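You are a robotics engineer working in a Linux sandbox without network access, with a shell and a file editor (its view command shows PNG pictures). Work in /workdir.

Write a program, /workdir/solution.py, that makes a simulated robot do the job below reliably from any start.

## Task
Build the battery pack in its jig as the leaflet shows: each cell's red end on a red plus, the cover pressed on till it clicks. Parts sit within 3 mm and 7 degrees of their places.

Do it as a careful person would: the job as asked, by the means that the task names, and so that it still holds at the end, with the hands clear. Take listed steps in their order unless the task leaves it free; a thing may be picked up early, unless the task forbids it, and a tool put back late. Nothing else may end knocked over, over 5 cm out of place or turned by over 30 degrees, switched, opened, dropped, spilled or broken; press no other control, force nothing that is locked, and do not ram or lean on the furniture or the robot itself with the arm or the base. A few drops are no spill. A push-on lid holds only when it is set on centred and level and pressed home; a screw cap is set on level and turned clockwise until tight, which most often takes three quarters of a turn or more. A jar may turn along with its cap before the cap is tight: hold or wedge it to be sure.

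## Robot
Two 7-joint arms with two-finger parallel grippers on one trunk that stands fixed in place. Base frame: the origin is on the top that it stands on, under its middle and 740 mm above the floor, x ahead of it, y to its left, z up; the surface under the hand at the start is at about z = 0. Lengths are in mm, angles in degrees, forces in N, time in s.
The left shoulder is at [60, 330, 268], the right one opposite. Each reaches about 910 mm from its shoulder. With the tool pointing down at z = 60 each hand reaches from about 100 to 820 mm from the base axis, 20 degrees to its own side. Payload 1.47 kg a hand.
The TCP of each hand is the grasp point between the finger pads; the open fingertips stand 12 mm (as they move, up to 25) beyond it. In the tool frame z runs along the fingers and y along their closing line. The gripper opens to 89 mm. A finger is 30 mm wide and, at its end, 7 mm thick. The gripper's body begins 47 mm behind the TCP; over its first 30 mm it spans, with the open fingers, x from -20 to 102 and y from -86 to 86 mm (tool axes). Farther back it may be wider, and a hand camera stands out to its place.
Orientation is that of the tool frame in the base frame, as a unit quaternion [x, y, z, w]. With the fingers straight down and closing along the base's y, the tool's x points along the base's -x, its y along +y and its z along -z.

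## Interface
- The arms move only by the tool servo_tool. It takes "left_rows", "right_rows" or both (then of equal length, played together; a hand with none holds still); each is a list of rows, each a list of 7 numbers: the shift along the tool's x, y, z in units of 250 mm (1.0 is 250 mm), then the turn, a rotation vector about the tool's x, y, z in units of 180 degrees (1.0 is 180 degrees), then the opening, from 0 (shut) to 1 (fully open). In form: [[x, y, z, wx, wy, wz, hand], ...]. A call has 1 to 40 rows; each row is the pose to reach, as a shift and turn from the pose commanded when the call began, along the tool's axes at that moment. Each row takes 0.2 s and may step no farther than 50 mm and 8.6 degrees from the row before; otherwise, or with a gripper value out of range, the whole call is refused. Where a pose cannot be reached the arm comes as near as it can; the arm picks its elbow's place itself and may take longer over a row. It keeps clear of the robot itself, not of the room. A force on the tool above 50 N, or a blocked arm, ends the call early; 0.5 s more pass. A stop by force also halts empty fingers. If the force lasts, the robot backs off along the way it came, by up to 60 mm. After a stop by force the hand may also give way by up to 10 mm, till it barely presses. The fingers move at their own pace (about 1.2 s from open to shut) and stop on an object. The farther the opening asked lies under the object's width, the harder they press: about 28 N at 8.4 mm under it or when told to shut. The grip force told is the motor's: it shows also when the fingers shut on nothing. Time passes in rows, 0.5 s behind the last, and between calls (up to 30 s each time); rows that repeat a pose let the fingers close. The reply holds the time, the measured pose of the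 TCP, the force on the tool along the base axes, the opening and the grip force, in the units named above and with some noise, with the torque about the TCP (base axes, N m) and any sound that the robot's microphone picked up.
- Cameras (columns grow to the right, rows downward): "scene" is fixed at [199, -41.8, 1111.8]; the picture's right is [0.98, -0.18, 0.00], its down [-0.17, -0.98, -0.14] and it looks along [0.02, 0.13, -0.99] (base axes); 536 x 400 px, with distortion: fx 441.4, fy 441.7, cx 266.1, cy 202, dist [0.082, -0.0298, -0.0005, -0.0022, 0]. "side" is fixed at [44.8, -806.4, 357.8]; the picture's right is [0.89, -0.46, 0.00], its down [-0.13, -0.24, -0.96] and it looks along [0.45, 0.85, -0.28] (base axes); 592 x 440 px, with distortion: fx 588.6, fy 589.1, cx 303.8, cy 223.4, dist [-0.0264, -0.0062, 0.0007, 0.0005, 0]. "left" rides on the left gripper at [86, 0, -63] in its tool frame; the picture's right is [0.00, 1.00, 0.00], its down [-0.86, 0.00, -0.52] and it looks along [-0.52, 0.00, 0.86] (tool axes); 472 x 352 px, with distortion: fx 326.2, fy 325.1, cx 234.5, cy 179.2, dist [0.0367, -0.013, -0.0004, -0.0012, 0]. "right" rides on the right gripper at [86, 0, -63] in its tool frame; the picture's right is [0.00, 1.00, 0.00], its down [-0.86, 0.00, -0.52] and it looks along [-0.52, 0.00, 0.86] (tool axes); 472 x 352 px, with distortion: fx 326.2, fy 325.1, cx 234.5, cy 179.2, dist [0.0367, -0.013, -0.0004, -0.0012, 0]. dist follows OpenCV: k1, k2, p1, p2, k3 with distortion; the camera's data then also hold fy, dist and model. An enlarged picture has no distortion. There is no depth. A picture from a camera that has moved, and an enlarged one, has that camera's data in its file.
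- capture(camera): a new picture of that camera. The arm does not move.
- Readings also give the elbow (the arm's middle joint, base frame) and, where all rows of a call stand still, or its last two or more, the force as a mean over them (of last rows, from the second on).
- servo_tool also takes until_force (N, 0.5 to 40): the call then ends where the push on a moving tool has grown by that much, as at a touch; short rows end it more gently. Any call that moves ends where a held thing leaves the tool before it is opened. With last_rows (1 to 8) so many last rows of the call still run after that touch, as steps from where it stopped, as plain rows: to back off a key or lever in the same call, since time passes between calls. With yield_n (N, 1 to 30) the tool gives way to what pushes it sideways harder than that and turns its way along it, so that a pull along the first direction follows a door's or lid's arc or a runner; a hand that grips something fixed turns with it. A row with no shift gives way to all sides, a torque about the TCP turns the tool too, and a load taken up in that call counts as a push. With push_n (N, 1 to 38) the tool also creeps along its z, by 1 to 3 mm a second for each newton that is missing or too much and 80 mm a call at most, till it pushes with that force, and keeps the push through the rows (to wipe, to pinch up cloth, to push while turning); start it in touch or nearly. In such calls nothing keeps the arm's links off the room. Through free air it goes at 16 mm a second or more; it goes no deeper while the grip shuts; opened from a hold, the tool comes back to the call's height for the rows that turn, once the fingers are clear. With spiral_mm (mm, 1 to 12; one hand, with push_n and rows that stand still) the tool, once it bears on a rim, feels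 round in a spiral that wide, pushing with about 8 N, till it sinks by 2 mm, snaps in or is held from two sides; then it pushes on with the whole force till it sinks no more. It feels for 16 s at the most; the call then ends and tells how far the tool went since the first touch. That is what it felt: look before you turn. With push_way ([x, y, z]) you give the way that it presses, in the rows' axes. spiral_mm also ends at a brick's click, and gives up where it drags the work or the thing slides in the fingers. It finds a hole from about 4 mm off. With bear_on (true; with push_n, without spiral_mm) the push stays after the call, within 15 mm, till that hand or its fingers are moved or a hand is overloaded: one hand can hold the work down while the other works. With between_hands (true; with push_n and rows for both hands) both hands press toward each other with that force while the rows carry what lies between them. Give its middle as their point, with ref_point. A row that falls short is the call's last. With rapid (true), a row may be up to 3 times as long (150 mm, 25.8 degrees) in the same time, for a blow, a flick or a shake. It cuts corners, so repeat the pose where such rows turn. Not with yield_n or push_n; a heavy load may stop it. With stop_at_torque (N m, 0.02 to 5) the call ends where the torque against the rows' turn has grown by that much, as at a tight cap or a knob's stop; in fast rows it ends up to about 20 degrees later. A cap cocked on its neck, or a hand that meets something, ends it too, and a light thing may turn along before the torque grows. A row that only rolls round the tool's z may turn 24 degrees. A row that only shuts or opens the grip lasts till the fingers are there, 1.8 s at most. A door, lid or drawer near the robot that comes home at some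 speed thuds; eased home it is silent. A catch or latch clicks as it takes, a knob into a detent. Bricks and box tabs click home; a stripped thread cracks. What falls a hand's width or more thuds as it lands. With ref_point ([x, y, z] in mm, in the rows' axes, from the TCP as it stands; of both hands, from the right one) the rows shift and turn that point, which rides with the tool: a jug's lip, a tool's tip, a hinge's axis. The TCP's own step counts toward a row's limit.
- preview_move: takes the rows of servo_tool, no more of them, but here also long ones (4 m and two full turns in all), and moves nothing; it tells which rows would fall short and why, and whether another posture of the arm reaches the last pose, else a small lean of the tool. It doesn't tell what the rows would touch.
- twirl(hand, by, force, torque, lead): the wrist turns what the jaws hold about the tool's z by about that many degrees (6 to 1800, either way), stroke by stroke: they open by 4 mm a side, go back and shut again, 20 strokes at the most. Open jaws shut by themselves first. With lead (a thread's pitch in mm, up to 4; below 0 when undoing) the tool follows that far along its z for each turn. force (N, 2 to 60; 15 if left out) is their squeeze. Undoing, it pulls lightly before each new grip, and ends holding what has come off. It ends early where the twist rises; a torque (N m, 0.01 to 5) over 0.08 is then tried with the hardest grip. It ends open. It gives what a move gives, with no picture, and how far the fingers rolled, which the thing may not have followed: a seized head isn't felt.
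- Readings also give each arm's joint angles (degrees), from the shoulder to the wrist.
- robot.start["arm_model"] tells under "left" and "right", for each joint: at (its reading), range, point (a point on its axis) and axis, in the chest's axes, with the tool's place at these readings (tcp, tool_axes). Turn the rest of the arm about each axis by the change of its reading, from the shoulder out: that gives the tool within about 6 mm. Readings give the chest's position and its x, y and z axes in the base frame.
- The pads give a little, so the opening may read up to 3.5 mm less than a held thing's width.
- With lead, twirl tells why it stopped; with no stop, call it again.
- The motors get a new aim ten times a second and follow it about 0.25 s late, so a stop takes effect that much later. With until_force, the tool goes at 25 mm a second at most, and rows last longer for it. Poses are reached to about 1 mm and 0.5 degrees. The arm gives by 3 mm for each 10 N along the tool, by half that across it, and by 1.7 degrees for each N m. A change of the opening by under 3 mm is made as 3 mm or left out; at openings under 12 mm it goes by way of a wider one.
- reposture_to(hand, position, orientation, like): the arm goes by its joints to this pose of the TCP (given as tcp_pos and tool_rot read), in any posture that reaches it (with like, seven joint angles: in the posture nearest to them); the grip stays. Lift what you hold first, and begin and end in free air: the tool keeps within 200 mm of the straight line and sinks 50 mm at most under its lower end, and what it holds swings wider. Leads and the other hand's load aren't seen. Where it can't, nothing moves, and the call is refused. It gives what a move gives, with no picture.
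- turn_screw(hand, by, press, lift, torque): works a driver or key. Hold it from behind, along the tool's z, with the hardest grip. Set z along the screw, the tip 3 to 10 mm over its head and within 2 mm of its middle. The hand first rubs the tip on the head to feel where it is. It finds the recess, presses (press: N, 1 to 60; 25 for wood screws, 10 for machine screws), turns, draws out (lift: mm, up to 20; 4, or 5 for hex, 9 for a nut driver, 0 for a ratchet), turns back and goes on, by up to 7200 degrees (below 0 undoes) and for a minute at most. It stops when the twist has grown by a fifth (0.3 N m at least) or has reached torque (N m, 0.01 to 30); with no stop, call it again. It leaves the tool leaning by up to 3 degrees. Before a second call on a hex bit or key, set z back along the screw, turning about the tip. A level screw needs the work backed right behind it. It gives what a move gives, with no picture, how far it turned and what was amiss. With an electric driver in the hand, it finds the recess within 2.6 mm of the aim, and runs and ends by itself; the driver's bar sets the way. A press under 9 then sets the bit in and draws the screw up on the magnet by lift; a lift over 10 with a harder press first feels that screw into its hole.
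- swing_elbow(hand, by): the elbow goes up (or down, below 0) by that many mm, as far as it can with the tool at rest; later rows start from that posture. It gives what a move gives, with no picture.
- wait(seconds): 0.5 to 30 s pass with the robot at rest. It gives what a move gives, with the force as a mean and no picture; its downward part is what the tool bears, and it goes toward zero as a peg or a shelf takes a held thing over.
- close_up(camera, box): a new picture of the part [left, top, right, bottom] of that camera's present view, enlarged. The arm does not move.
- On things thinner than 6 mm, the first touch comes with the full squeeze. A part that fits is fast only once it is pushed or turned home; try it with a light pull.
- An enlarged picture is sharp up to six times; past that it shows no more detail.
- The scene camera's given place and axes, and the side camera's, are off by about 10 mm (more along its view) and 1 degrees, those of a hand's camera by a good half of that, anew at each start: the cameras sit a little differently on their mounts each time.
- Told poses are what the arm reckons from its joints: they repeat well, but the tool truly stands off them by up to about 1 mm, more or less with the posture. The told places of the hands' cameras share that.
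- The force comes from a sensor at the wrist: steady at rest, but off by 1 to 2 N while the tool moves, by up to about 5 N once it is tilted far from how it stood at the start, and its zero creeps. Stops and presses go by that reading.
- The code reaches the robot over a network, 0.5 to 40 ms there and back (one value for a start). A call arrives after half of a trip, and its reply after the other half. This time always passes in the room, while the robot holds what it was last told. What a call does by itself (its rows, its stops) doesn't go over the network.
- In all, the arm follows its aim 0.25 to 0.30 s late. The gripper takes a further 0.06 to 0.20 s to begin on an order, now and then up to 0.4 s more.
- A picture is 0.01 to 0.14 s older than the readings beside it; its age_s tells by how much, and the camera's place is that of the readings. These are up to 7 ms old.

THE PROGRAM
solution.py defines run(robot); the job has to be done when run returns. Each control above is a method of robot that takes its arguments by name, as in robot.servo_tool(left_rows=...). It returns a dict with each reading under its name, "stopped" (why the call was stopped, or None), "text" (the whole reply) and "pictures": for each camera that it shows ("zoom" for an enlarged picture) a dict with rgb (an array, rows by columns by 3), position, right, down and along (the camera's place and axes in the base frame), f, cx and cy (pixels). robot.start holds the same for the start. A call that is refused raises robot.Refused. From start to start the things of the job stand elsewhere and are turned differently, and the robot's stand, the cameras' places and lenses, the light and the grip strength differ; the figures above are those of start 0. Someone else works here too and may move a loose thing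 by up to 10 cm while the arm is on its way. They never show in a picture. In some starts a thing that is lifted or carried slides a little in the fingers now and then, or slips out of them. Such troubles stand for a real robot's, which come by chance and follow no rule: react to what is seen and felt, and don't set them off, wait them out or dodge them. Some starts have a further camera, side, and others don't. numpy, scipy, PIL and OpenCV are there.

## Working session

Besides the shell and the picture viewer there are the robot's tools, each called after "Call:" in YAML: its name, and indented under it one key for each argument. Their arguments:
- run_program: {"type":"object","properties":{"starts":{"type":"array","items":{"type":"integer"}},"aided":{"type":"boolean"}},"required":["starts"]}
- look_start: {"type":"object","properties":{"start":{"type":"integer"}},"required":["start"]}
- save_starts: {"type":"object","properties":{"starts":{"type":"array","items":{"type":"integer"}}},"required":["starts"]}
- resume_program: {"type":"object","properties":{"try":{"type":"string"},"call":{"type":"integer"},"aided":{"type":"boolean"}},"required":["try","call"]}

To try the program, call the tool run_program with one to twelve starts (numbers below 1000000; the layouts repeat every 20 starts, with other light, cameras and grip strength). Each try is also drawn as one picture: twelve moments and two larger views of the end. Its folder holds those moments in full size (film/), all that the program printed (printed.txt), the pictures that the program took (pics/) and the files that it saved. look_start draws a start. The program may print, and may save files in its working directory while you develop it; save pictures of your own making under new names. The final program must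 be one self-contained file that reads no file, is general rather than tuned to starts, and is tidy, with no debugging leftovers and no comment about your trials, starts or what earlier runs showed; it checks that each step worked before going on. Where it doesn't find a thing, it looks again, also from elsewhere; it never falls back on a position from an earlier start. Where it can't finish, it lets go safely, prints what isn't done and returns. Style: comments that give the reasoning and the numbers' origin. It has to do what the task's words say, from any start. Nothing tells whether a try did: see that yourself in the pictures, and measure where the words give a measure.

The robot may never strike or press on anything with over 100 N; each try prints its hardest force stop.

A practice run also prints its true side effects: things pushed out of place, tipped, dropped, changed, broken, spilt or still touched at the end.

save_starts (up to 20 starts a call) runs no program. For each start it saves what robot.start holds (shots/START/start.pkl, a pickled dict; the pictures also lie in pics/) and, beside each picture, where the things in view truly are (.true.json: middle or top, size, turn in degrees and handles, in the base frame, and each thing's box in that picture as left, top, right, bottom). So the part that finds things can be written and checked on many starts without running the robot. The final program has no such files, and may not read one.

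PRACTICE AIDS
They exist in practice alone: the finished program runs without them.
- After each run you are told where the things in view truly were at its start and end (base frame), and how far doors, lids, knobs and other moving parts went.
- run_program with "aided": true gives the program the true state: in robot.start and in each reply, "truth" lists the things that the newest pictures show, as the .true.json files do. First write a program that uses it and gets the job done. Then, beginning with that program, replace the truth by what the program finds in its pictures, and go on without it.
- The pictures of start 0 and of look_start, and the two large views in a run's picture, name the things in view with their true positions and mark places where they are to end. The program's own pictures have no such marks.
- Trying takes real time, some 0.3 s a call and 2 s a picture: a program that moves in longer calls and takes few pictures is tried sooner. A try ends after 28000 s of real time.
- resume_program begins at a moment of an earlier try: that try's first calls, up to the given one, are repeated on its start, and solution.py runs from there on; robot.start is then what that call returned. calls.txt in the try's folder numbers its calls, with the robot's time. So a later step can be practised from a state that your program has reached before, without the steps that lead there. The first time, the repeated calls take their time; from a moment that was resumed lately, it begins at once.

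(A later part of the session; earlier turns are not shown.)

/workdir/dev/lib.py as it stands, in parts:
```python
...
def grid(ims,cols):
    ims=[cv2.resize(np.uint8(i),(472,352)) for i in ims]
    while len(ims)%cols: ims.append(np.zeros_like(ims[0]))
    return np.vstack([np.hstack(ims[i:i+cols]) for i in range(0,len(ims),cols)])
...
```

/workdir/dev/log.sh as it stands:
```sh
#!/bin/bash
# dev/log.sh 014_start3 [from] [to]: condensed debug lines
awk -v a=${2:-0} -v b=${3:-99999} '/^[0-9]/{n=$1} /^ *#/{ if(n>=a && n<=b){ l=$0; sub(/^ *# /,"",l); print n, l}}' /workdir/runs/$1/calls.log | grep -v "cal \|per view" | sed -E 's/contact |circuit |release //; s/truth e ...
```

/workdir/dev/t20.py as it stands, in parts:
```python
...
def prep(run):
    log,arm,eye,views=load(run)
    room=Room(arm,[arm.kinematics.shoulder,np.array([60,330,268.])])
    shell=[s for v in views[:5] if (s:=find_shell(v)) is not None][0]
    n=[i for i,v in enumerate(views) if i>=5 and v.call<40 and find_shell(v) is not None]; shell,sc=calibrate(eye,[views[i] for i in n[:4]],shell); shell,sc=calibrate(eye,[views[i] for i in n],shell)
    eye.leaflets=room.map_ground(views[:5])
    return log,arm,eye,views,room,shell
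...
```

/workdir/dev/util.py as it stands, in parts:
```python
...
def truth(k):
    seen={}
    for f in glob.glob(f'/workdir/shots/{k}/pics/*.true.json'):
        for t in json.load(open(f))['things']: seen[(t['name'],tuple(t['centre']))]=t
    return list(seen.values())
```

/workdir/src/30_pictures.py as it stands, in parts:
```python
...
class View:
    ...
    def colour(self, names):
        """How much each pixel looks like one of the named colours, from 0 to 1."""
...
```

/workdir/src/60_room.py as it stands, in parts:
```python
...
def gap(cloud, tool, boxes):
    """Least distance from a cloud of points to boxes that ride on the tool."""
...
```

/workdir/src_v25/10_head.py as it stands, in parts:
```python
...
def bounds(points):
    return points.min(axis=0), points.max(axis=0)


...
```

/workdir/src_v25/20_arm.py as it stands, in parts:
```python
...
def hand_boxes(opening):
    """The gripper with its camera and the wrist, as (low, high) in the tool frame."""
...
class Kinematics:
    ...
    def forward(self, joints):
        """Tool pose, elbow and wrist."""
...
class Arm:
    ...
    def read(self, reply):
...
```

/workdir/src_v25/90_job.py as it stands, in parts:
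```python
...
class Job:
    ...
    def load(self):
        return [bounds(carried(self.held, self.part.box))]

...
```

```bash
cd /workdir && cat src/90_job.py
```

```text
# ---------------------------------------------------------------------------------- job

class Job:
    def __init__(self, robot):
        self.arm, self.left = Arm(robot, 'right'), Arm(robot, 'left')
        self.eye = Eye(robot, self.arm)
        self.room = Room(self.arm, [self.arm.kinematics.shoulder, self.left.kinematics.shoulder])
        self.bench = Bench(self.arm, self.eye, self.room)
        self.to_do = [step for panel in PANELS for step in panel]
        self.grooves = []      # places in the rack and the stand that parts were taken from
        self.barred = []       # tool poses at which a grip has failed
        self.part = self.grip = self.held = self.origin = None      # the load, and its pose in the tool
        # The last two come from sums on a picture that shows nothing of use.
        self.mishaps = Trouble, robot.Refused, ValueError, cv2.error

    # ---- working with the shut fingertips

    def touch(self, tool, force, depth):
        """Brings the shut fingers down at a pose, and up to depth beyond, till they press with that
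        force.  False if the pose is out of reach."""
        arm = self.arm
        arm.set_opening(0)
        if not self.room.travel(self.room.above(tool, hand_boxes(0)), onward=tool):
            return False
        if arm.line(raised(tool, 8), 10, until=5):
            arm.line(raised(tool, -depth), 1, until=force)
        return True

    def press_down(self, part, place):
        """Presses with 10 N on the high end of a strip or the button that has caught in its seat."""
        length = place[:3, part.long_axis]
        spot = (carried(place, part.middle) + 10 * np.sign(length[2]) * length) * (1, 1, 0)
        yaws = ALONG if part is STRIP else ACROSS
        tools = [pose(spot, downward(heading(self.bench.shell) + yaw)) for yaw in yaws]
        dbg('PRESS')
        for tool in sorted(tools, key=self.reach_cost):
            if self.touch(raised(tool, least_lift(carried(place, part.bulk), tool, finger_boxes(0))), 10, 9):
                break
        self.rise()

    def steady_strips(self):
        """A strip has 1.3 mm of play in its slot.  With its foot at the outer wall, a jolt tips it against
        the 9 mm high inner wall, to 8 degrees: more than the task allows.  With its foot at the inner wall,
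        the 14 mm high outer one holds it within 5.  A light outward push on the tab levers the foot there."""
        arm, shell = self.arm, self.bench.shell
        tools = [shell @ pose((3, 0, 37 + tip_reach(0)), downward(yaw)) for yaw in ACROSS]      # beside the connector
        if not any(self.touch(tool, 3, 0) for tool in sorted(tools, key=self.reach_cost)):
            raise Trouble('the contact strips are out of reach')
        middle, felt = arm.aim, []
        for outward in (shell[:3, 1], -shell[:3, 1]):
            arm.line(pose(outward * 13) @ middle, 5, until=5)
            arm.line(pose(outward * 26) @ middle, .5, until=3)
            felt.append((arm.tool - middle)[:3, 3] @ outward + 15)      # half a finger's width
            arm.line(middle, 3)
        dbg('STEADY', felt, middle[2, 3] - tools[0][2, 3])
        self.rise()
        if abs(np.array(felt) - 37).max() > 2:      # the outer wall at 38.4, less the strip, plus its lean
            raise Trouble('a contact strip was not felt in its slot')

    def shoves(self, part, place):
        """Ways to push a part 32 mm by an edge, each with its cost, its first tool pose and its shift.
        The best end on open ground and go through the part's middle."""
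        cloud, own = around(self.bench.clutter(part, place), place), carried(place, part.bulk)
        for turn in range(0, 360, 30):
            frame = pose(own.mean(axis=0) * (1, 1, 0), rot('z', bearing(place[:3, part.long_axis]) + turn))
            shifts = [pose(frame[:3, 0] * way) for way in range(0, 33, 8)]
            gaps = [np.linalg.norm(points - np.clip(points, part.low, part.high), axis=1)
                    for points in (carried(inverse(shift @ place), cloud) for shift in shifts)]
            snags = [(distances < .5).sum() for distances in gaps]
            if max(snags) > snags[0] + 2:
                continue
            along, across, _ = carried(inverse(frame), own).T
            for aside, back, yaw in itertools.product(np.linspace(across.min(), across.max(), 7), (9, 15), ACROSS):
                rear = along[abs(across - aside) < 17].min()
                tool = frame @ pose((rear - back, aside, tip_reach(0)), downward(yaw))
                lift = max(least_lift(cloud, shift @ tool, hand_boxes(0)) for shift in shifts)
                tool = raised(tool, lift + 2 * (lift > .1))      # on the bench, or clear over what is in the way
                at_first, halfway = (least_lift(own, shift @ tool, finger_boxes(0)) for shift in shifts[:3:2])
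                if at_first < .1 and halfway > 1:      # the fingers come down beside the part, and then meet it
                    yield snags[-1] - gaps[-1].min() + abs(aside) / 5 + 50 * self.failures(tool), tool, shifts[-1]

    def shove(self, part, place):
        """Pushes a fallen part toward open ground.  Raises Trouble if it did, so that it is looked for anew."""
        for _, tool, shift in best_first(self.shoves(part, place)):
            if self.reach_cost(shift @ tool) < np.inf and self.touch(tool, 3, 1.5):
                dbg('DRAG', tool[:3, 3], shift[:3, 3])
                self.barred.append(tool)
                self.arm.line(shift @ self.arm.aim, 3, until=8)
                self.arm.line(pose(-shift[:3, 3] / 8) @ self.arm.aim)
                raise Trouble(f'the {part.name} had to be pushed clear')

    # ---- taking

    def reach_cost(self, tool):
        """The cost of a tool pose: of the arm's best posture, and of nearness to tall things."""
        cramp = 3 * max(0, 30 - gap(self.room.tall, tool, hand_boxes(40)))
        return min((cost + cramp for cost, _ in self.room.postures(tool)), default=np.inf)

    def failures(self, tool):
        """How often the hand has worked in vain at about this pose."""
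        return sum(np.less(apart(tool, other), (8, 20)).all() for other in self.barred)

    def grips_for(self, part, place, use):
        """The grips of one use that fit the part where it lies, best first, each with its cost and
        with how much higher than planned it has to be taken."""
        cloud, own = around(self.bench.clutter(part, place), place), carried(place, part.bulk)
        fitting = []
        for grip in GRIPS[part] if use == SEAT else spare_grips(part, place):
            tool = place @ grip.tool
            if grip.use == use and tool[2, 2] < STEEPEST:
                # The fingers open 10 mm wider than the part, and must not shut on a neighbour as well.
                lift = max(least_lift(points, tool, hand_boxes(grip.width + 11.5) + finger_boxes(grip.width + shut))
                           for points, shut in ((own, 3), (cloud, -4)))
                failures = self.failures(withdrawn(tool, lift))
                if lift < grip.play and failures < 2:
                    fitting.append((grip.cost + 60 / (1 + grip.play - lift) + 200 * failures, grip, lift))
        options = ((cost + self.reach_cost(withdrawn(place @ grip.tool, lift)), grip, lift)
                   for cost, grip, lift in best_first(fitting))
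        return best_first(itertools.islice((option for option in options if option[0] < np.inf), 16))

    def approach(self, part, place):
        """Takes the open hand over a part, for the best grip that leads on.  Gives that grip and its lift.
        A fallen part is pushed clear where there is none, or where three have failed."""
        fallen = slant(place) > 5 or covers(carried(self.bench.shell, RIM), carried(place, part.middle), 20)
        if fallen and self.bench.failures(part, place) % 4 == 0:
            self.shove(part, place)
        for use in (SEAT, STAND, SHIFT):
            for _, grip, lift in self.grips_for(part, place, use):
                tool = withdrawn(place @ grip.tool, lift)
                if use == SEAT or any(self.better_spots(part, place, grip, inverse(tool) @ place)):
                    self.arm.set_opening(grip.width + 10)
                    if self.room.travel(self.room.above(tool, hand_boxes(grip.width + 10)), onward=tool):
                        return grip, lift
        if fallen:
            self.shove(part, place)
        self.barred.clear()
        raise Trouble(f'the {part.name} lies out of reach')

    def take(self, part, place, sure):
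        """Grips a part and lifts it.  False if a last look finds it gone from a place that is not sure."""
        arm = self.arm
        if part in HOLDERS and abs(place[2, 3] - part.rests[0][2, 3]) < .2 and not any(
                alike(part, place, groove, 8, 181) for _, groove in self.grooves):
            self.grooves.append((part, place))
        grip, lift = self.approach(part, place)
        tool = withdrawn(place @ grip.tool, lift)
        dbg('grip', grip.use, grip.width, grip.cost, lift, slant(tool))
        # A look from just above also takes out what the told pose errs in this posture.
        hover = max(12, carried(place, part.box)[:, 2].max() + 8 - lowest(tool, finger_boxes(grip.width + 10)))
        self.barred.append(tool)      # until it has worked
        if not arm.line(withdrawn(tool, hover), 15, until=8):
            raise Trouble(f'the hand was stopped above the {part.name}')
        view = self.eye.look(carried(place, part.box), 15)
        fine, support = fit(part, [view], place, (1.5, 1.5, .05, .05, .05, 3), reaches=(3, 3, 2, 1.2, 1.2))
        show(part, fine, view, 'near', support, six_of(inverse(place) @ fine))
        if support < .4:
            if not sure:
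                self.barred.pop()
                self.rise()
                return False
            fine = place
        tool = fine @ inverse(place) @ tool
        arm.line(withdrawn(tool, hover - 4))
        arm.line(withdrawn(tool, 5), 3, until=5)
        arm.line(withdrawn(tool, -min(lift, 2.5)), 1, until=3)      # a shallow grip goes as deep as it can
        if self.height_over(tool) > 2.5:
            raise Trouble(f'the fingers met something on their way to the {part.name}')
        arm.set_opening(grip.width - 10)
        arm.rest()
        if not max(grip.width - 3.5, 1.2) < arm.opening < grip.width + 1.5:
            arm.set_opening(grip.width + 10)
            raise Trouble(f'the fingers did not close on the {part.name}')
        self.barred.pop()
        arm.held_width = arm.opening
        self.part, self.grip, self.origin, self.held = part, grip, fine, inverse(arm.tool) @ fine
        self.bench.forget(part, fine)
        self.measure_load((.5, 1, .1, 1, .05, 2))      # closing pads centre and square it
        if part is CELL and grip.width > 60:      # held by its ends, it can go in with the hand upright
            axis = self.held[:3, 1]
            across = unit(np.cross(axis, (0, 0, -1)))
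            self.held[:3, :3] = np.c_[across, axis, np.cross(across, axis)]
        arm.line(raised(arm.aim, 24), 6)
        self.rise()
        return True

    def load(self):
        return [bounds(carried(self.held, self.part.box))]

    def boxes(self):
        return hand_boxes(self.arm.opening) + self.load()

    def rise(self):
        """Lifts the hand and its load to where they can travel."""
        boxes = self.boxes() if self.arm.held_width else hand_boxes(0)
        self.arm.line(self.room.above(self.arm.aim, boxes), 15)

    def measure_load(self, spread):
        """Corrects the load's pose in the tool by a picture; spread is along and about the tool's axes."""
        view = self.eye.look(carried(self.arm.tool @ self.held, self.part.box), 10)
        pads = view.tool @ pose((0, 0, tip_reach(self.arm.opening) - 4))
        place, support = fit(self.part, [view], view.tool @ self.held, spread, pads, reaches=(4, 3, 2, 1.2, 1.2))
        show(self.part, place, view, 'hand', support, six_of(inverse(pads) @ place @ inverse(view.tool @ self.held) @ pads))
        if support > .45:
            self.held = inverse(view.tool) @ place

    # ---- placing

    def put(self, seat, lowest_tip=0.0):
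        """Carries the load to a seat and lowers it in, feeling round where it is blocked.
        Where the fingertips may not go that low, it stops short.  True if it is in."""
        arm, entry = self.arm, ENTRIES[self.part]
        tool = seat @ inverse(self.held)
        if not (self.room.travel(self.room.above(tool, self.boxes()), self.load(), raised(tool, entry.lead))
                and arm.line(raised(tool, entry.lead), 12, until=8)):
            return False
        # It may have slid between the pads.  Only a broad face shows its depth and pitch.
        broad = self.part in (BOARD, COVER) or self.grip.use != SEAT
        self.measure_load((2, .3, 2 if broad else .05, .2, 4 if broad else .05, .2))
        tool = seat @ inverse(self.held)
        short = max(0, lowest_tip - lowest(tool, finger_boxes(self.grip.width))) if lowest_tip else 0
        height = entry.lead - 2
        bare = carried(seat, self.part.box)[:, 2].min() < 1      # on bare bench any touch will do
        inside = entry.lead if bare else entry.inside
        for shift in SEARCH:
            aim = pose(self.bench.shell[:3, :3] @ (*np.multiply(shift, entry.spacing), 0)) @ tool
            arm.line(raised(arm.aim, max(0, height - self.height_over(tool))))
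            arm.line(raised(aim, height), 2, until=8)
            free = arm.line(raised(aim, short or -4), 1, until=3 if short or self.grip.use != SEAT else 5)
            dbg('lowered', shift, self.bench.shell[:3, :3].T @ (arm.tool - tool)[:3, 3], short, arm.force)
            if free or not short and self.height_over(tool) < inside:
                if not short and self.height_over(tool) > 1:      # a push levels it in the pads
                    arm.line(raised(aim, -4), 1, until=10)
                    dbg('pushed', self.height_over(tool), arm.force)
                return True
            height = self.height_over(tool) + 3
        return False

    def height_over(self, tool):
        return self.arm.tool[2, 3] - tool[2, 3]

    def release(self):
        arm = self.arm
        arm.set_opening(self.grip.width + 5)
        arm.rest()
        arm.line(withdrawn(arm.aim, 24), 8)
        self.rise()

    def spots(self, part, origin, held, upright):
        """Places to put a part down, the usual way up or else on its side, the nearest first.  On
        bare bench a cell would roll and an upright strip topple, so they go into a groove."""
        if part is CELL or part is STRIP and upright:
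            slots = [(STRIP, self.bench.shell @ step.seat) for step in self.to_do if step.part is STRIP]
            for groove in (groove for kind, groove in slots + self.grooves if kind is part):
                yield from (groove @ pose(turn=rot('z', turn)) for turn in (0, 180))
            return
        points = [point for point in lattice((200, -450, 0), (600, 300, 0), 40)
                  if 290 < np.linalg.norm((point - self.room.shoulders[0])[:2]) < 560]
        points.sort(key=lambda point: np.linalg.norm(point - origin[:3, 3]))
        for rest in part.rests[:1] if upright else part.rests[1:]:
            for twin in (twin for twin in twins(part, rest) if (twin @ inverse(held))[2, 2] < STEEPEST):
                footprint = [np.add(bounds(carried(twin, part.box)), ((-20, -20, -9), (20, 20, 9)))]
                grounds = (pose(point, rot('z', yaw)) for point in points for yaw in range(0, 360, 45))
                free = (ground @ twin for ground in grounds if gap(self.room.covered, ground, footprint) > 0)
                yield from itertools.islice(free, 64)

    def better_spots(self, part, origin, grip, held):
        """Those spots that this grip can reach and a better one can take the part from, with their costs."""
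        cloud, use = self.bench.clutter(part, origin), STAND if grip.use == SHIFT else SEAT
        for spot in self.spots(part, origin, held, upright=use == SEAT):
            tool = spot @ inverse(held)
            if (tool[2, 2] < STEEPEST and least_lift(cloud, tool, hand_boxes(grip.width + 5)) < 2.5
                    and gap(cloud, raised(spot, 12), [(part.low, part.high)]) > .5      # 12: out of a groove
                    and (reach := self.reach_cost(tool)) < np.inf and (grips := self.grips_for(part, spot, use))):
                yield reach + grips[0][0], spot

    def set_aside(self):
        """Puts the load down where a better grip can take it, and gives that place."""
        dbg('ASIDE')
        options = list(itertools.islice(self.better_spots(self.part, self.origin, self.grip, self.held), 10))
        dbg('spots', [(round(c), s[:3, 3].round().tolist(), round(heading(s)), round(slant(s))) for c, s in sorted(options, key=lambda o: o[0])[:3]])
        for _, spot in best_first(options)[:4]:
            self.rise()
            if self.put(spot):
                self.release()
                self.bench.loose.insert(0, Sighting(.7, self.part, spot))
                return spot
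        self.barred.append(self.origin @ inverse(self.held))
        self.put_back()
        raise Trouble(f'no place was found to put the {self.part.name} down')

    def put_back(self):
        """Lets go of the load where it was taken, or failing that where the hand is, once it touches."""
        arm, tool = self.arm, self.origin @ inverse(self.held)
        self.rise()
        self.room.travel(self.room.above(tool, self.boxes()), self.load(), tool)
        arm.line(raised(arm.aim, -lowest(arm.aim, self.boxes())), 2, until=3)
        self.release()

    def press_home(self):
        """Presses harder till the cover clicks.  Push fits take 6 to 30 N; push_n goes up to 38."""
        arm = self.arm
        for force in (14, 22, 30, 38):
            arm.servo([arm.row(arm.aim)] * 10, push_n=force)
            arm.aim = arm.tool
            if arm.clicked:
                return

    # ---- the steps

    def seat_of(self, steps, place, distance, angle):
        """The step within this distance and angle of whose seat a part lies."""
        shell = self.bench.shell
        return next((step for step in steps if alike(step.part, place, shell @ step.seat, distance, angle)), None)

    def advance(self, steps):
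        """Gets one more part into one of these seats."""
        part, bench = steps[0].part, self.bench
        place, sure, pressed, steadied = bench.find(part), False, False, False
        for _ in range(7):
            # Just within the task's 3 mm and 7 degrees.  A strip's lean is set right before the next
            # panel.  The cover is in once it has clicked; the picture only has to show it on the shell.
            limits = {STRIP: (2.7, 10), COVER: (8 * self.arm.clicked, 7)}.get(part, (2.7, 6))
            if step := self.seat_of(steps, place, *limits):
                bench.forget(part, place)
                self.eye.packed.append((part, bench.shell @ step.seat))
                self.to_do = [other for other in self.to_do if other is not step]
                return
            if part in (STRIP, BUTTON) and not pressed and self.seat_of(steps, place, 6, 12):
                self.press_down(part, place)
                place, pressed = bench.locate(part, place), True
                continue
            if part in (BOARD, BUTTON, COVER) and not steadied and not bench.on_pack(part, place):
                self.steady_strips()
                steadied = True
            bench.balked.append(place)      # until it is lifted
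            taken = self.take(part, place, sure)
            bench.balked.pop()
            if not taken:
                before, place = place, bench.locate(part, place)
                sure = alike(part, before, place, 3, 4)
                continue
            self.arm.clicked = sure = pressed = False
            seats = twins(part, bench.shell @ steps[0].seat)
            seat = min(seats, key=lambda twin: self.reach_cost(twin @ inverse(self.held)))
            # A cover that came off the pack may have knocked the strips, and would then hide them.
            if self.grip.use != SEAT or part is COVER and not steadied:
                place = bench.locate(part, self.set_aside())
            elif self.put(seat, RIM[0, 2] + 1):
                if part is COVER:
                    self.press_home()
                self.release()
                place, steadied = bench.locate(part, seat), False
                dbg('SEAT', six_of(inverse(seat @ pose(part.middle)) @ place @ pose(part.middle)))
            else:
                bench.locate(part, self.set_aside())
                raise Trouble('the way into its seat is blocked')
        raise Trouble('it would not go in')

    def clear(self):
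        """Empties the hand and lifts it over everything."""
        arm = self.arm
        if arm.held_width:
            self.set_aside()
        arm.line(withdrawn(arm.aim, 15), 5)
        self.rise()

    def make_room(self):
        """Stands the left arm upright, out of the right one's way."""
        self.left.jump(np.r_[0, -10, 0, 35, 0, 120, self.left.joints[6]])

    def build(self):
        """Works through the panels.  After any trouble the bench is looked over afresh, each time
        from another side; a panel is given up after twelve."""
        for panel in PANELS:
            troubles, stale = 0, False
            if panel[0].part is BUTTON:      # it stands higher in the pack
                self.room.level += FLOOR
            while steps := [step for step in self.to_do if any(step is other for other in panel)]:
                try:
                    dbg('=====', steps[0].name)
                    yaw = (0, 0, 40, -40)[troubles % 4]
                    if self.bench.shell is None:
                        self.bench.survey(yaw)
                    self.eye.jig = carried(self.bench.shell, RIM), panel[0].filled
                    if stale:
                        self.clear()
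                        self.arm.rest(2)      # what fell may still be rolling
                        self.bench.search(yaw)
                        stale = False
                    self.advance(steps)
                except self.mishaps as trouble:
                    dbg('TROUBLE', repr(trouble))
                    print(f'{steps[0].name}: {trouble}')
                    troubles, stale = troubles + 1, True
                    if troubles > 12:
                        return

    def let_go(self):
        """After giving up, puts down whatever is still held."""
        if self.arm.held_width:
            self.put_back()

    def leave(self):
        """Takes the fingertips a hand's width over the pack."""
        self.arm.line(raised(self.arm.aim, max(0, 160 - self.arm.aim[2, 3])))


def run(robot):
    job = Job(robot)
    for stage in (job.make_room, job.build, job.let_go, job.leave):
        try:
            stage()
        except job.mishaps as trouble:
            print(trouble)
    if job.to_do:
        print('Not done:', ', '.join(step.name for step in job.to_do))
    else:
        print('The pack is built and its cover has clicked.')
```

```bash
cd /workdir && dev/log.sh 030_start432 500 530; cat dev/t20.py; ls runs/030_start432 runs/030_start432/film
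```

```text
501 loose [board 0.64 [577, -269, 6] -169 0] [cover 0.47 [332, -300, 21] 148 0] [button 0.78 [192, -120, 23] 97 0]
508 locate board 0.73 E [0.1 1.3 -0.5] yaw 0.3 tilt 0
519 STEADY [(36.68), (37.00)] 0.0
523 grip 0 34 0 0.0 0.00
526 near board 0.0 [0. 0. 0. 0. 0. 0.] E [7.1 88.3 -0.5] yaw -3.7 tilt 0
exec(open('/workdir/dev/lib.py').read())
import time
from util import truth
PARTS=[CELL,STRIP,BOARD,BUTTON,COVER]
def prep(run):
    log,arm,eye,views=load(run)
    room=Room(arm,[arm.kinematics.shoulder,np.array([60,330,268.])])
    shell=[s for v in views[:5] if (s:=find_shell(v)) is not None][0]
    n=[i for i,v in enumerate(views) if i>=5 and v.call<40 and find_shell(v) is not None]; shell,sc=calibrate(eye,[views[i] for i in n[:4]],shell); shell,sc=calibrate(eye,[views[i] for i in n],shell)
    eye.leaflets=room.map_ground(views[:5])
    return log,arm,eye,views,room,shell
if __name__=='__main__':
  for run in sys.argv[1:]:
    log,arm,eye,views,room,shell=prep(run)
    T=truth(int(run.split('start')[1])%20); t0=time.time()
    for part in PARTS:
        good={};bad=[]
        for v in views[:5]:
            for sc,pl in sightings(part,v):
                c=carried(pl,part.middle)
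                ts=[t for t in T if t['name'].endswith(part.name.split()[-1])]
                t=min(ts,key=lambda t:np.linalg.norm(c-t['centre'])); e=np.linalg.norm(c-t['centre'])
                dy=wrap(heading(pl)-t['yaw']); dy=(dy+90)%180-90 if part in(STRIP,BUTTON) else dy
                if e<8 and abs(dy)<15 and slant(pl)<5: good.setdefault(tuple(t['centre']),[]).append(f'{sc:.2f}/{e:.0f}')
                elif sc>.4: bad.append((round(sc,2),'shell' if np.linalg.norm(c[:2]-shell[:2,3])<80 else int(e),int(slant(pl)),int(dy)))
        print(run,part.name,[' '.join(g) for g in good.values()],'BAD',str(sorted(bad,key=lambda b:-b[0])[:4]).replace('np.float64',''))
    print('time',round(time.time()-t0,1))
runs/030_start432:
calls.log
calls.txt
film
film.png
fit0061_001_locate.png
fit0061_002_locate.png
fit0067_003_near.png
fit0074_004_hand.png
fit0106_005_locate.png
fit0106_006_locate.png
fit0112_007_near.png
fit0119_008_hand.png
fit0127_009_hand.png
fit0147_010_locate.png
fit0147_011_locate.png
fit0154_012_locate.png
fit0154_013_locate.png
fit0160_014_near.png
fit0167_015_hand.png
fit0175_016_hand.png
fit0189_017_locate.png
fit0189_018_locate.png
fit0196_019_locate.png
fit0196_020_locate.png
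fit0202_021_near.png
fit0209_022_hand.png
fit0217_023_hand.png
fit0231_024_locate.png
fit0231_025_locate.png
fit0238_026_locate.png
fit0238_027_locate.png
fit0244_028_near.png
fit0251_029_hand.png
fit0260_030_hand.png
fit0274_031_locate.png
fit0274_032_locate.png
fit0281_033_locate.png
fit0281_034_locate.png
fit0287_035_near.png
fit0294_036_hand.png
fit0303_037_hand.png
fit0317_038_locate.png
fit0317_039_locate.png
fit0324_040_locate.png
fit0324_041_locate.png
fit0330_042_near.png
fit0337_043_hand.png
fit0367_044_locate.png
fit0367_045_locate.png
fit0373_046_near.png
fit0380_047_hand.png
fit0388_048_hand.png
fit0402_049_locate.png
fit0402_050_locate.png
fit0409_051_locate.png
fit0409_052_locate.png
fit0415_053_near.png
fit0422_054_hand.png
fit0430_055_hand.png
fit0444_056_locate.png
fit0444_057_locate.png
fit0451_058_locate.png
fit0451_059_locate.png
fit0469_060_near.png
fit0476_061_hand.png
fit0508_062_locate.png
fit0508_063_locate.png
fit0526_064_near.png
fit0534_065_locate.png
fit0534_066_locate.png
fit0540_067_near.png
fit0547_068_hand.png
fit0576_069_locate.png
fit0576_070_locate.png
fit0594_071_near.png
fit0601_072_hand.png
fit0609_073_hand.png
fit0623_074_locate.png
fit0623_075_locate.png
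fit0630_076_locate.png
fit0630_077_locate.png
fit0648_078_near.png
fit0655_079_hand.png
fit0663_080_hand.png
fit0693_081_locate.png
fit0693_082_locate.png
fit0700_083_locate.png
fit0700_084_locate.png
fit0718_085_near.png
fit0725_086_hand.png
fit0755_087_locate.png
fit0755_088_locate.png
fit0773_089_near.png
fit0780_090_hand.png
fit0788_091_hand.png
fit0816_092_locate.png
fit0816_093_locate.png
fit0822_094_near.png
fit0829_095_hand.png
fit0839_096_hand.png
fit0853_097_locate.png
fit0853_098_locate.png
fit0871_099_near.png
fit0878_100_hand.png
fit0887_101_hand.png
fit0903_102_locate.png
fit0903_103_locate.png
fits.pkl
log.pkl
pics
printed.txt
said.txt
solution.py
states.pkl

runs/030_start432/film:
00_0s.png
01_39s.png
02_100s.png
03_169s.png
04_243s.png
05_339s.png
06_466s.png
07_678s.png
08_931s.png
09_1089s.png
10_1272s.png
11_1421s.png
```

```bash
cd /workdir && cat > dev/t48.py <<'EOF'
__name__='x'; exec(open('/workdir/dev/t20.py').read())
run=sys.argv[1]; a,b=int(sys.argv[2]),int(sys.argv[3])
log,arm,eye,views,room,shell=prep(run); K=arm.kinematics
st=pickle.load(open(f'/workdir/runs/{run}/states.pkl','rb')); st=st[min(st)]; tall=st['tall']; cloud=tall[len(room.body):]
print('cloud',bounds(cloud))
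for t in truth(int(run.split('start')[1])%20):
    if 'leaflet' in t['name']: print(t)
q=None
for n in range(a,b):
    name,k,r=log[n]
    if not isinstance(r,dict) or 'right_joint angles' not in r: print(n,name); continue
    q2=np.array(r['right_joint angles']); w=r['right_gripper_width']
    line=''
    if q is not None and abs(q2-q).max()>1:
        tools=[K.forward(x) for x in np.linspace(q,q2,60)]
        g=[gap(cloud,t[0],hand_boxes(w)) for t in tools]
        i=int(np.argmin(g)); 
        # forearm
        fa=min(np.linalg.norm(cloud-(e+(wr-e)*s),axis=1).min() for t,e,wr in tools for s in np.linspace(0,1,8))
        line=f'gap {min(g):.0f} at {tools[i][0][:3,3].round()} ends {g[0]:.0f} {g[-1]:.0f} forearm {fa:.0f}'
    L=[(np.round(t['centre']).tolist(),round(t['yaw'])) for t in r.get('truth',[]) if 'leaflet' in t['name']]
    print(n,name,r['time'],np.round(r['right_tcp_pos']),q2.round(),w,r['right_force'],line,L)
    q=q2
EOF
python3 dev/t48.py 030_start432 488 536; cat runs/030_start432/said.txt | tail -30
```

```text
cloud (array([703.36, 346.44,   0.  ]), array([909.3 , 471.14, 280.  ]))
{'name': 'battery leaflet', 'centre': [590.0, 56.0, 133.0], 'size': [420.0, 193.0, 265.0], 'yaw': -89.0, 'tilt': 0, 'foot_top_z': [0.0, 265.0], 'box': [-13, 150, 198, 362]}
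488 wait 707.0 [ 330. -350.  380.] [-38. -52.  17. 132.  18.  89. 155.] 88.7 [-0.5, 0.2, -0.1]  []
489 capture
490 reposture_to 713.6 [ 270. -110.  380.] [  37.  -16.   -3.  108.   14.  108. -143.] 88.7 [1.6, -0.3, 1.5] gap 50 at [ 330. -350.  380.] ends 50 50 forearm 779 []
491 wait 714.6 [ 270. -110.  380.] [  37.  -16.   -3.  108.   14.  108. -143.] 88.7 [1.5, -0.1, 1.5]  []
492 capture
493 reposture_to 716.1 [300.   0. 380.] [  58.  -20.    2.  115.  -13.   78. -117.] 88.7 [-0.7, 0.0, -0.3] gap 50 at [ 271. -110.  380.] ends 50 50 forearm 774 [([590.0, 56.0, 133.0], -89)]
494 wait 717.2 [300.  -0. 380.] [  58.  -20.    2.  115.  -13.   78. -117.] 88.7 [-0.7, 0.1, -0.4]  [([590.0, 56.0, 133.0], -89)]
495 capture
496 reposture_to 719.0 [270. 150. 380.] [  55.   24.    2.   62.   21.  108. -119.] 88.7 [1.4, -0.3, 1.5] gap 50 at [300.   0. 380.] ends 50 50 forearm 625 [([590.0, 56.0, 133.0], -89)]
497 wait 720.0 [270. 150. 380.] [  55.   23.    2.   62.   21.  108. -119.] 88.7 [1.3, -0.1, 1.7]  [([590.0, 56.0, 133.0], -89)]
498 capture
499 reposture_to 721.7 [392. -76. 181.] [  14.   11.   18.  112.   10.   80. -152.] 88.7 [1.5, -0.1, 1.6] gap 50 at [270. 150. 380.] ends 50 50 forearm 572 [([590.0, 56.0, 133.0], -89)]
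500 wait 722.8 [392. -75. 182.] [  14.   11.   17.  112.   10.   80. -152.] 88.7 [1.5, -0.1, 1.6]  [([590.0, 56.0, 133.0], -89)]
501 capture
502 servo_tool 753.5 [392. -75. 182.] [  14.   11.   17.  112.   10.   80. -152.] 88.7 [1.6, -0.1, 1.8]  [([590.0, 56.0, 133.0], -89)]
503 reposture_to 755.8 [ 558. -258.  142.] [   4.   12.    4.  117.   -1.   51. -137.] 88.7 [0.1, 0.0, 0.3] gap 50 at [392. -75. 181.] ends 50 50 forearm 607 [([590.0, 56.0, 133.0], -89)]
504 wait 756.8 [ 558. -258.  142.] [   4.   12.    4.  117.   -1.   51. -137.] 88.7 [0.2, 0.0, 0.3]  [([590.0, 56.0, 133.0], -89)]
505 close_up
506 reposture_to 761.8 [ 596. -279.  142.] [  8.  18.  -3. 108.   1.  54.  38.] 88.7 [0.0, 0.1, 0.4] gap 50 at [ 558. -258.  142.] ends 50 50 forearm 707 [([590.0, 56.0, 133.0], -89)]
507 wait 762.8 [ 596. -279.  142.] [  8.  18.  -3. 108.   1.  54.  38.] 88.7 [0.2, 0.0, 0.4]  [([590.0, 56.0, 133.0], -89)]
508 close_up
509 servo_tool 765.8 [ 596. -279.  142.] [  8.  18.  -3. 108.   1.  54.  38.] 0.0 [0.2, 0.0, 0.4]  [([590.0, 56.0, 133.0], -89)]
510 reposture_to 767.4 [306. -78.  79.] [ 44.  -6.   2. 152.   0.  34.  36.] 0.0 [-0.1, -0.1, 0.3] gap 50 at [ 596. -279.  142.] ends 50 50 forearm 660 [([590.0, 56.0, 133.0], -89)]
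511 preview_move
512 servo_tool 768.4 [308. -78.  70.] [ 44.  -5.   2. 152.   0.  32.  36.] 0.0 [0.5, 0.0, 0.4] gap 50 at [306. -78.  79.] ends 50 50 forearm 720 [([590.0, 56.0, 133.0], -89)]
513 servo_tool 770.8 [308. -78.  62.] [ 43.  -3.   2. 153.   0.  31.  36.] 0.0 [0.2, 0.0, 0.5] gap 50 at [308. -78.  70.] ends 50 50 forearm 718 [([590.0, 56.0, 133.0], -89)]
514 servo_tool 771.9 [321. -76.  62.] [ 43.  -2.   2. 150.   0.  31.  35.] 0.0 [0.2, -0.1, 0.3] gap 50 at [308. -78.  62.] ends 50 50 forearm 708 [([590.0, 56.0, 133.0], -89)]
515 servo_tool 777.1 [330. -75.  62.] [ 42.  -0.   1. 149.   0.  31.  34.] 0.0 [-1.1, 0.0, 0.8] gap 50 at [321. -76.  62.] ends 50 50 forearm 700 [([590.0, 56.0, 133.0], -89)]
516 servo_tool 779.3 [309. -78.  62.] [ 43.  -3.   2. 152.   0.  31.  36.] 0.0 [0.4, -0.1, 0.6] gap 50 at [330. -74.  62.] ends 50 50 forearm 700 [([590.0, 56.0, 133.0], -89)]
517 servo_tool 780.4 [296. -80.  61.] [ 44.  -5.   3. 155.   0.  30.  37.] 0.0 [0.4, 0.1, 0.3] gap 50 at [308. -78.  61.] ends 50 50 forearm 717 [([590.0, 56.0, 133.0], -89)]
518 servo_tool 785.8 [286. -82.  62.] [ 44.  -6.   4. 156.   1.  30.  38.] 0.0 [1.6, 0.3, 0.6] gap 50 at [296. -80.  62.] ends 50 50 forearm 728 [([590.0, 56.0, 133.0], -89)]
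519 servo_tool 787.9 [308. -79.  62.] [ 43.  -3.   3. 153.   0.  31.  36.] 0.0 [0.1, -0.1, 0.5] gap 50 at [286. -82.  61.] ends 50 50 forearm 718 [([590.0, 56.0, 133.0], -89)]
520 servo_tool 788.9 [308. -79.  80.] [ 43.  -6.   3. 152.   1.  34.  36.] 0.0 [0.3, 0.0, 0.5] gap 50 at [308. -79.  61.] ends 50 50 forearm 718 [([590.0, 56.0, 133.0], -89)]
521 servo_tool 790.5 [308. -79.  79.] [ 43.  -6.   3. 152.   1.  34.  36.] 43.5 [0.2, 0.0, 0.5]  [([590.0, 56.0, 133.0], -89)]
522 reposture_to 792.0 [ 556. -272.   78.] [  6.  18.   0. 121.  -0.  41.  -4.] 43.5 [-0.2, 0.4, 0.4] gap 50 at [308. -79.  80.] ends 50 50 forearm 675 [([594.0, 51.0, 133.0], -87)]
523 preview_move
524 servo_tool 793.9 [ 555. -271.   45.] [  6.  22.   0. 122.   0.  36.  -4.] 43.5 [0.2, -0.1, 0.4] gap 50 at [ 556. -272.   79.] ends 50 50 forearm 709 [([594.0, 51.0, 133.0], -87)]
525 wait 795.0 [ 555. -271.   44.] [  6.  22.   0. 122.   0.  36.  -4.] 43.5 [0.2, -0.1, 0.5]  [([594.0, 51.0, 133.0], -87)]
526 close_up
527 servo_tool 796.2 [ 555. -271.   80.] [  6.  17.   0. 121.   0.  41.  -4.] 43.5 [0.2, 0.0, 0.5] gap 50 at [ 555. -272.   45.] ends 50 50 forearm 709 [([594.0, 51.0, 133.0], -87)]
528 servo_tool 797.7 [ 555. -272.   80.] [  6.  17.   0. 121.   0.  41.  -4.] 88.7 [0.4, 0.0, 0.4]  [([594.0, 51.0, 133.0], -87)]
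529 reposture_to 799.4 [ 588. -248.  142.] [  8.  17.   1. 110.  -0.  53. -47.] 88.7 [0.4, -1.0, 0.1] gap 50 at [ 555. -271.   80.] ends 50 50 forearm 687 [([592.0, 53.0, 133.0], -87)]
530 wait 800.5 [ 588. -247.  142.] [  8.  17.   1. 110.   0.  53. -47.] 88.7 [0.6, -0.8, 0.2]  [([592.0, 53.0, 133.0], -87)]
531 close_up
532 reposture_to 802.9 [ 598. -277.  142.] [  7.  18.  -1. 108.   0.  54.  39.] 88.7 [0.2, 0.1, 0.4] gap 50 at [ 588. -247.  141.] ends 50 50 forearm 687 [([592.0, 53.0, 133.0], -87)]
533 wait 804.0 [ 598. -277.  142.] [  7.  18.  -1. 108.   0.  54.  39.] 88.7 [0.1, 0.1, 0.4]  [([592.0, 53.0, 133.0], -87)]
534 close_up
535 servo_tool 807.2 [ 598. -277.  142.] [  7.  18.  -1. 108.   0.  54.  39.] 44.1 [0.2, 0.0, 0.3]  [([592.0, 53.0, 133.0], -87)]
the cell in bay 1: it slipped out of the fingers
the far contact strip: it slipped out of the fingers
the circuit board: it slipped out of the fingers
the circuit board: it slipped out of the fingers
the release button: it slipped out of the fingers
the cover: it slipped out of the fingers
the cover: it slipped out of the fingers
The pack is built and its cover has clicked.
```

```bash
cd /workdir && cat > dev/t49.py <<'EOF'
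__name__='x'; exec(open('/workdir/dev/t20.py').read())
for run in sys.argv[1:]:
    log,arm,eye,views,room,shell=prep(run)
    st=pickle.load(open(f'/workdir/runs/{run}/states.pkl','rb'))
    print(run,[np.round(bounds(w)).tolist() for w in eye.leaflets])
    for k in list(st)[:1]+list(st)[-1:]:
        c=st[k]['tall'][len(room.body):]; print('  state',k,len(c),np.round(bounds(c)).tolist() if len(c) else None)
    for t in truth(int(run.split('start')[1])%20):
        if 'leaflet' in t['name']: print('  ',t['centre'],t['size'],t['yaw'])
EOF
python3 dev/t49.py 030_start432 028_start412 024_start12; cat dev/lib.py; ls runs/030_start432/pics | head -20
```

```text
030_start432 [[[698.0, 347.0, 0.0], [904.0, 471.0, 280.0]]]
  state 61 725 [[703.0, 346.0, 0.0], [909.0, 471.0, 280.0]]
  state 865 725 [[703.0, 346.0, 0.0], [909.0, 471.0, 280.0]]
   [590.0, 56.0, 133.0] [420.0, 193.0, 265.0] -89.0
028_start412 [[[634.0, -772.0, 0.0], [838.0, -674.0, 280.0]], [[492.0, -155.0, 0.0], [694.0, 273.0, 280.0]]]
  state 61 2030 [[492.0, -772.0, 0.0], [838.0, 273.0, 280.0]]
  state 550 2030 [[492.0, -772.0, 0.0], [838.0, 273.0, 280.0]]
   [590.0, 56.0, 133.0] [420.0, 193.0, 265.0] -89.0
024_start12 [[[489.0, -155.0, 0.0], [691.0, 273.0, 280.0]]]
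  state 61 1392 [[486.0, -155.0, 0.0], [696.0, 272.0, 280.0]]
  state 911 1392 [[486.0, -155.0, 0.0], [696.0, 272.0, 280.0]]
   [590.0, 56.0, 133.0] [420.0, 193.0, 265.0] -89.0
import sys,glob,pickle,os
sys.path.insert(0,'/workdir/dev')
exec(''.join(open(f).read() for f in sorted(glob.glob('/workdir/src/*.py'))))
from util import save
np.set_printoptions(precision=2,suppress=True,linewidth=170)
def dbg(*a): pass
class Fake:
    def __init__(s,start): s.start=start
def load(prefix):
    d=glob.glob(f'/workdir/runs/{prefix}') or glob.glob(f'/workdir/runs/{prefix}*'); log=pickle.load(open(d[0]+'/log.pkl','rb'))
    r=Fake(log[0][2]); arm=Arm(r,'right'); eye=Eye(r,arm); views=[]; w=88.8
    for i,(n,k,rep) in enumerate(log):
        if isinstance(rep,dict) and 'right_gripper_width' in rep: arm.read(rep)
        if n in('capture','close_up') and k['camera']=='right':
            v=View(list(rep['pictures'].values())[0],eye); v.truth=rep.get('truth'); v.call=i; views.append(v)
    eye.balance(views[:5])
    return log,arm,eye,views
def grid(ims,cols):
    ims=[cv2.resize(np.uint8(i),(472,352)) for i in ims]
    while len(ims)%cols: ims.append(np.zeros_like(ims[0]))
    return np.vstack([np.hstack(ims[i:i+cols]) for i in range(0,len(ims),cols)])
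PAL=dict(red=(255,0,0),green=(0,255,0),teal=(0,200,255),yellow=(255,255,0),white=(255,255,255),dark=(70,0,70))
def classes(v): return np.clip(sum(v.colour(n)[...,None]*np.array(c) for n,c in PAL.items()),0,255)
000_left.json
000_left.png
000_right.json
000_right.png
000_scene.json
000_scene.png
000_side.json
000_side.png
007_right.json
007_right.png
010_right.json
010_right.png
014_right.json
014_right.png
017_right.json
017_right.png
021_right.json
021_right.png
024_zoom.json
024_zoom.png
```

```bash
cd /workdir && cat > dev/t50.py <<'EOF'
__name__='x'; exec(open('/workdir/dev/t20.py').read())
run=sys.argv[1]
log,arm,eye,views,room,shell=prep(run)
ims=[v.rgb for v in views[:5]]+[np.dstack([v.colour('white'),v.colour('white'),v.colour('bench')])*255 for v in views[:5]]
g=grid(ims,5); cv2.imwrite('/workdir/pics/m.png',cv2.resize(g,None,fx=.75,fy=.75)[...,::-1]); print(eye.gains)
EOF
python3 dev/t50.py 030_start432; ls runs/*/log.pkl | wc -l
```

```text
[0.92 1.04 1.05]
106
```

View /workdir/pics/m.png

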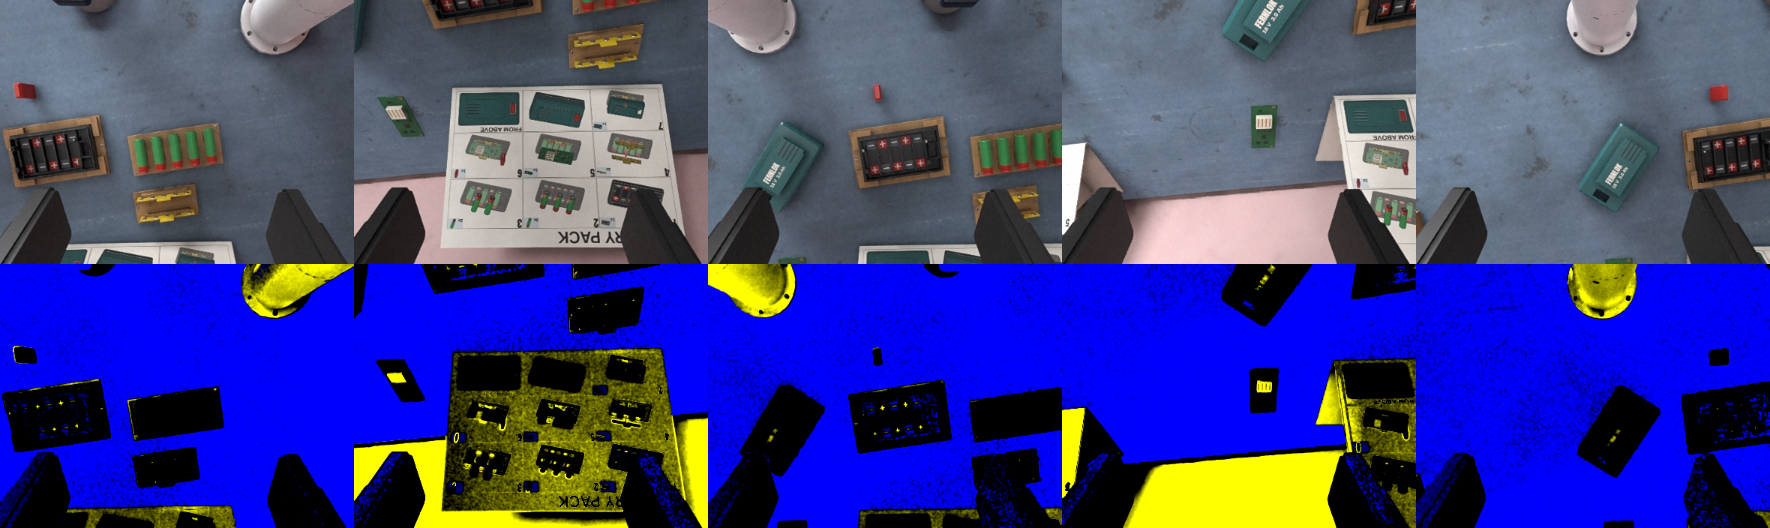

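```bash
cd /workdir && cat > dev/t51.py <<'EOF'
# caches the overview pictures and the calibrated mount of each logged run
__name__='x'; exec(open('/workdir/dev/t20.py').read())
import os
os.makedirs('/workdir/dev/ov',exist_ok=True)
for run in sys.argv[1:]:
    n=int(run.split('start')[1]); f=f'/workdir/dev/ov/{n}.pkl'
    if os.path.exists(f): continue
    try: log,arm,eye,views,room,shell=prep(run)
    except Exception as e: print(run,'ERR',repr(e)); continue
    if abs(views[0].tool[2,3]-380)>3 or abs(views[4].tool[2,3]-380)>3: print(run,'other survey'); continue
    pics=[(log[v.call][2]['pictures']['right'],v.tool,v.opening) for v in views[:5]]
    start={k:v for k,v in log[0][2].items()}; start['pictures']={'right':start['pictures']['right']}
    pickle.dump(dict(start=start,pics=pics,mount=eye.mount,shell=shell,run=run),open(f,'wb'))
EOF
ls runs/*/log.pkl | cut -d/ -f2 | sort -r | xargs -P 4 -n 8 python3 dev/t51.py 2>&1 | tail -50; ls dev/ov | wc -l; nproc
```

```text
019_start6 ERR KeyError('right')
008_start7 ERR Trouble('too few marks of the shell were seen')
008_start15 ERR Trouble('too few marks of the shell were seen')
008_start10 ERR Trouble('too few marks of the shell were seen')
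72
2
```

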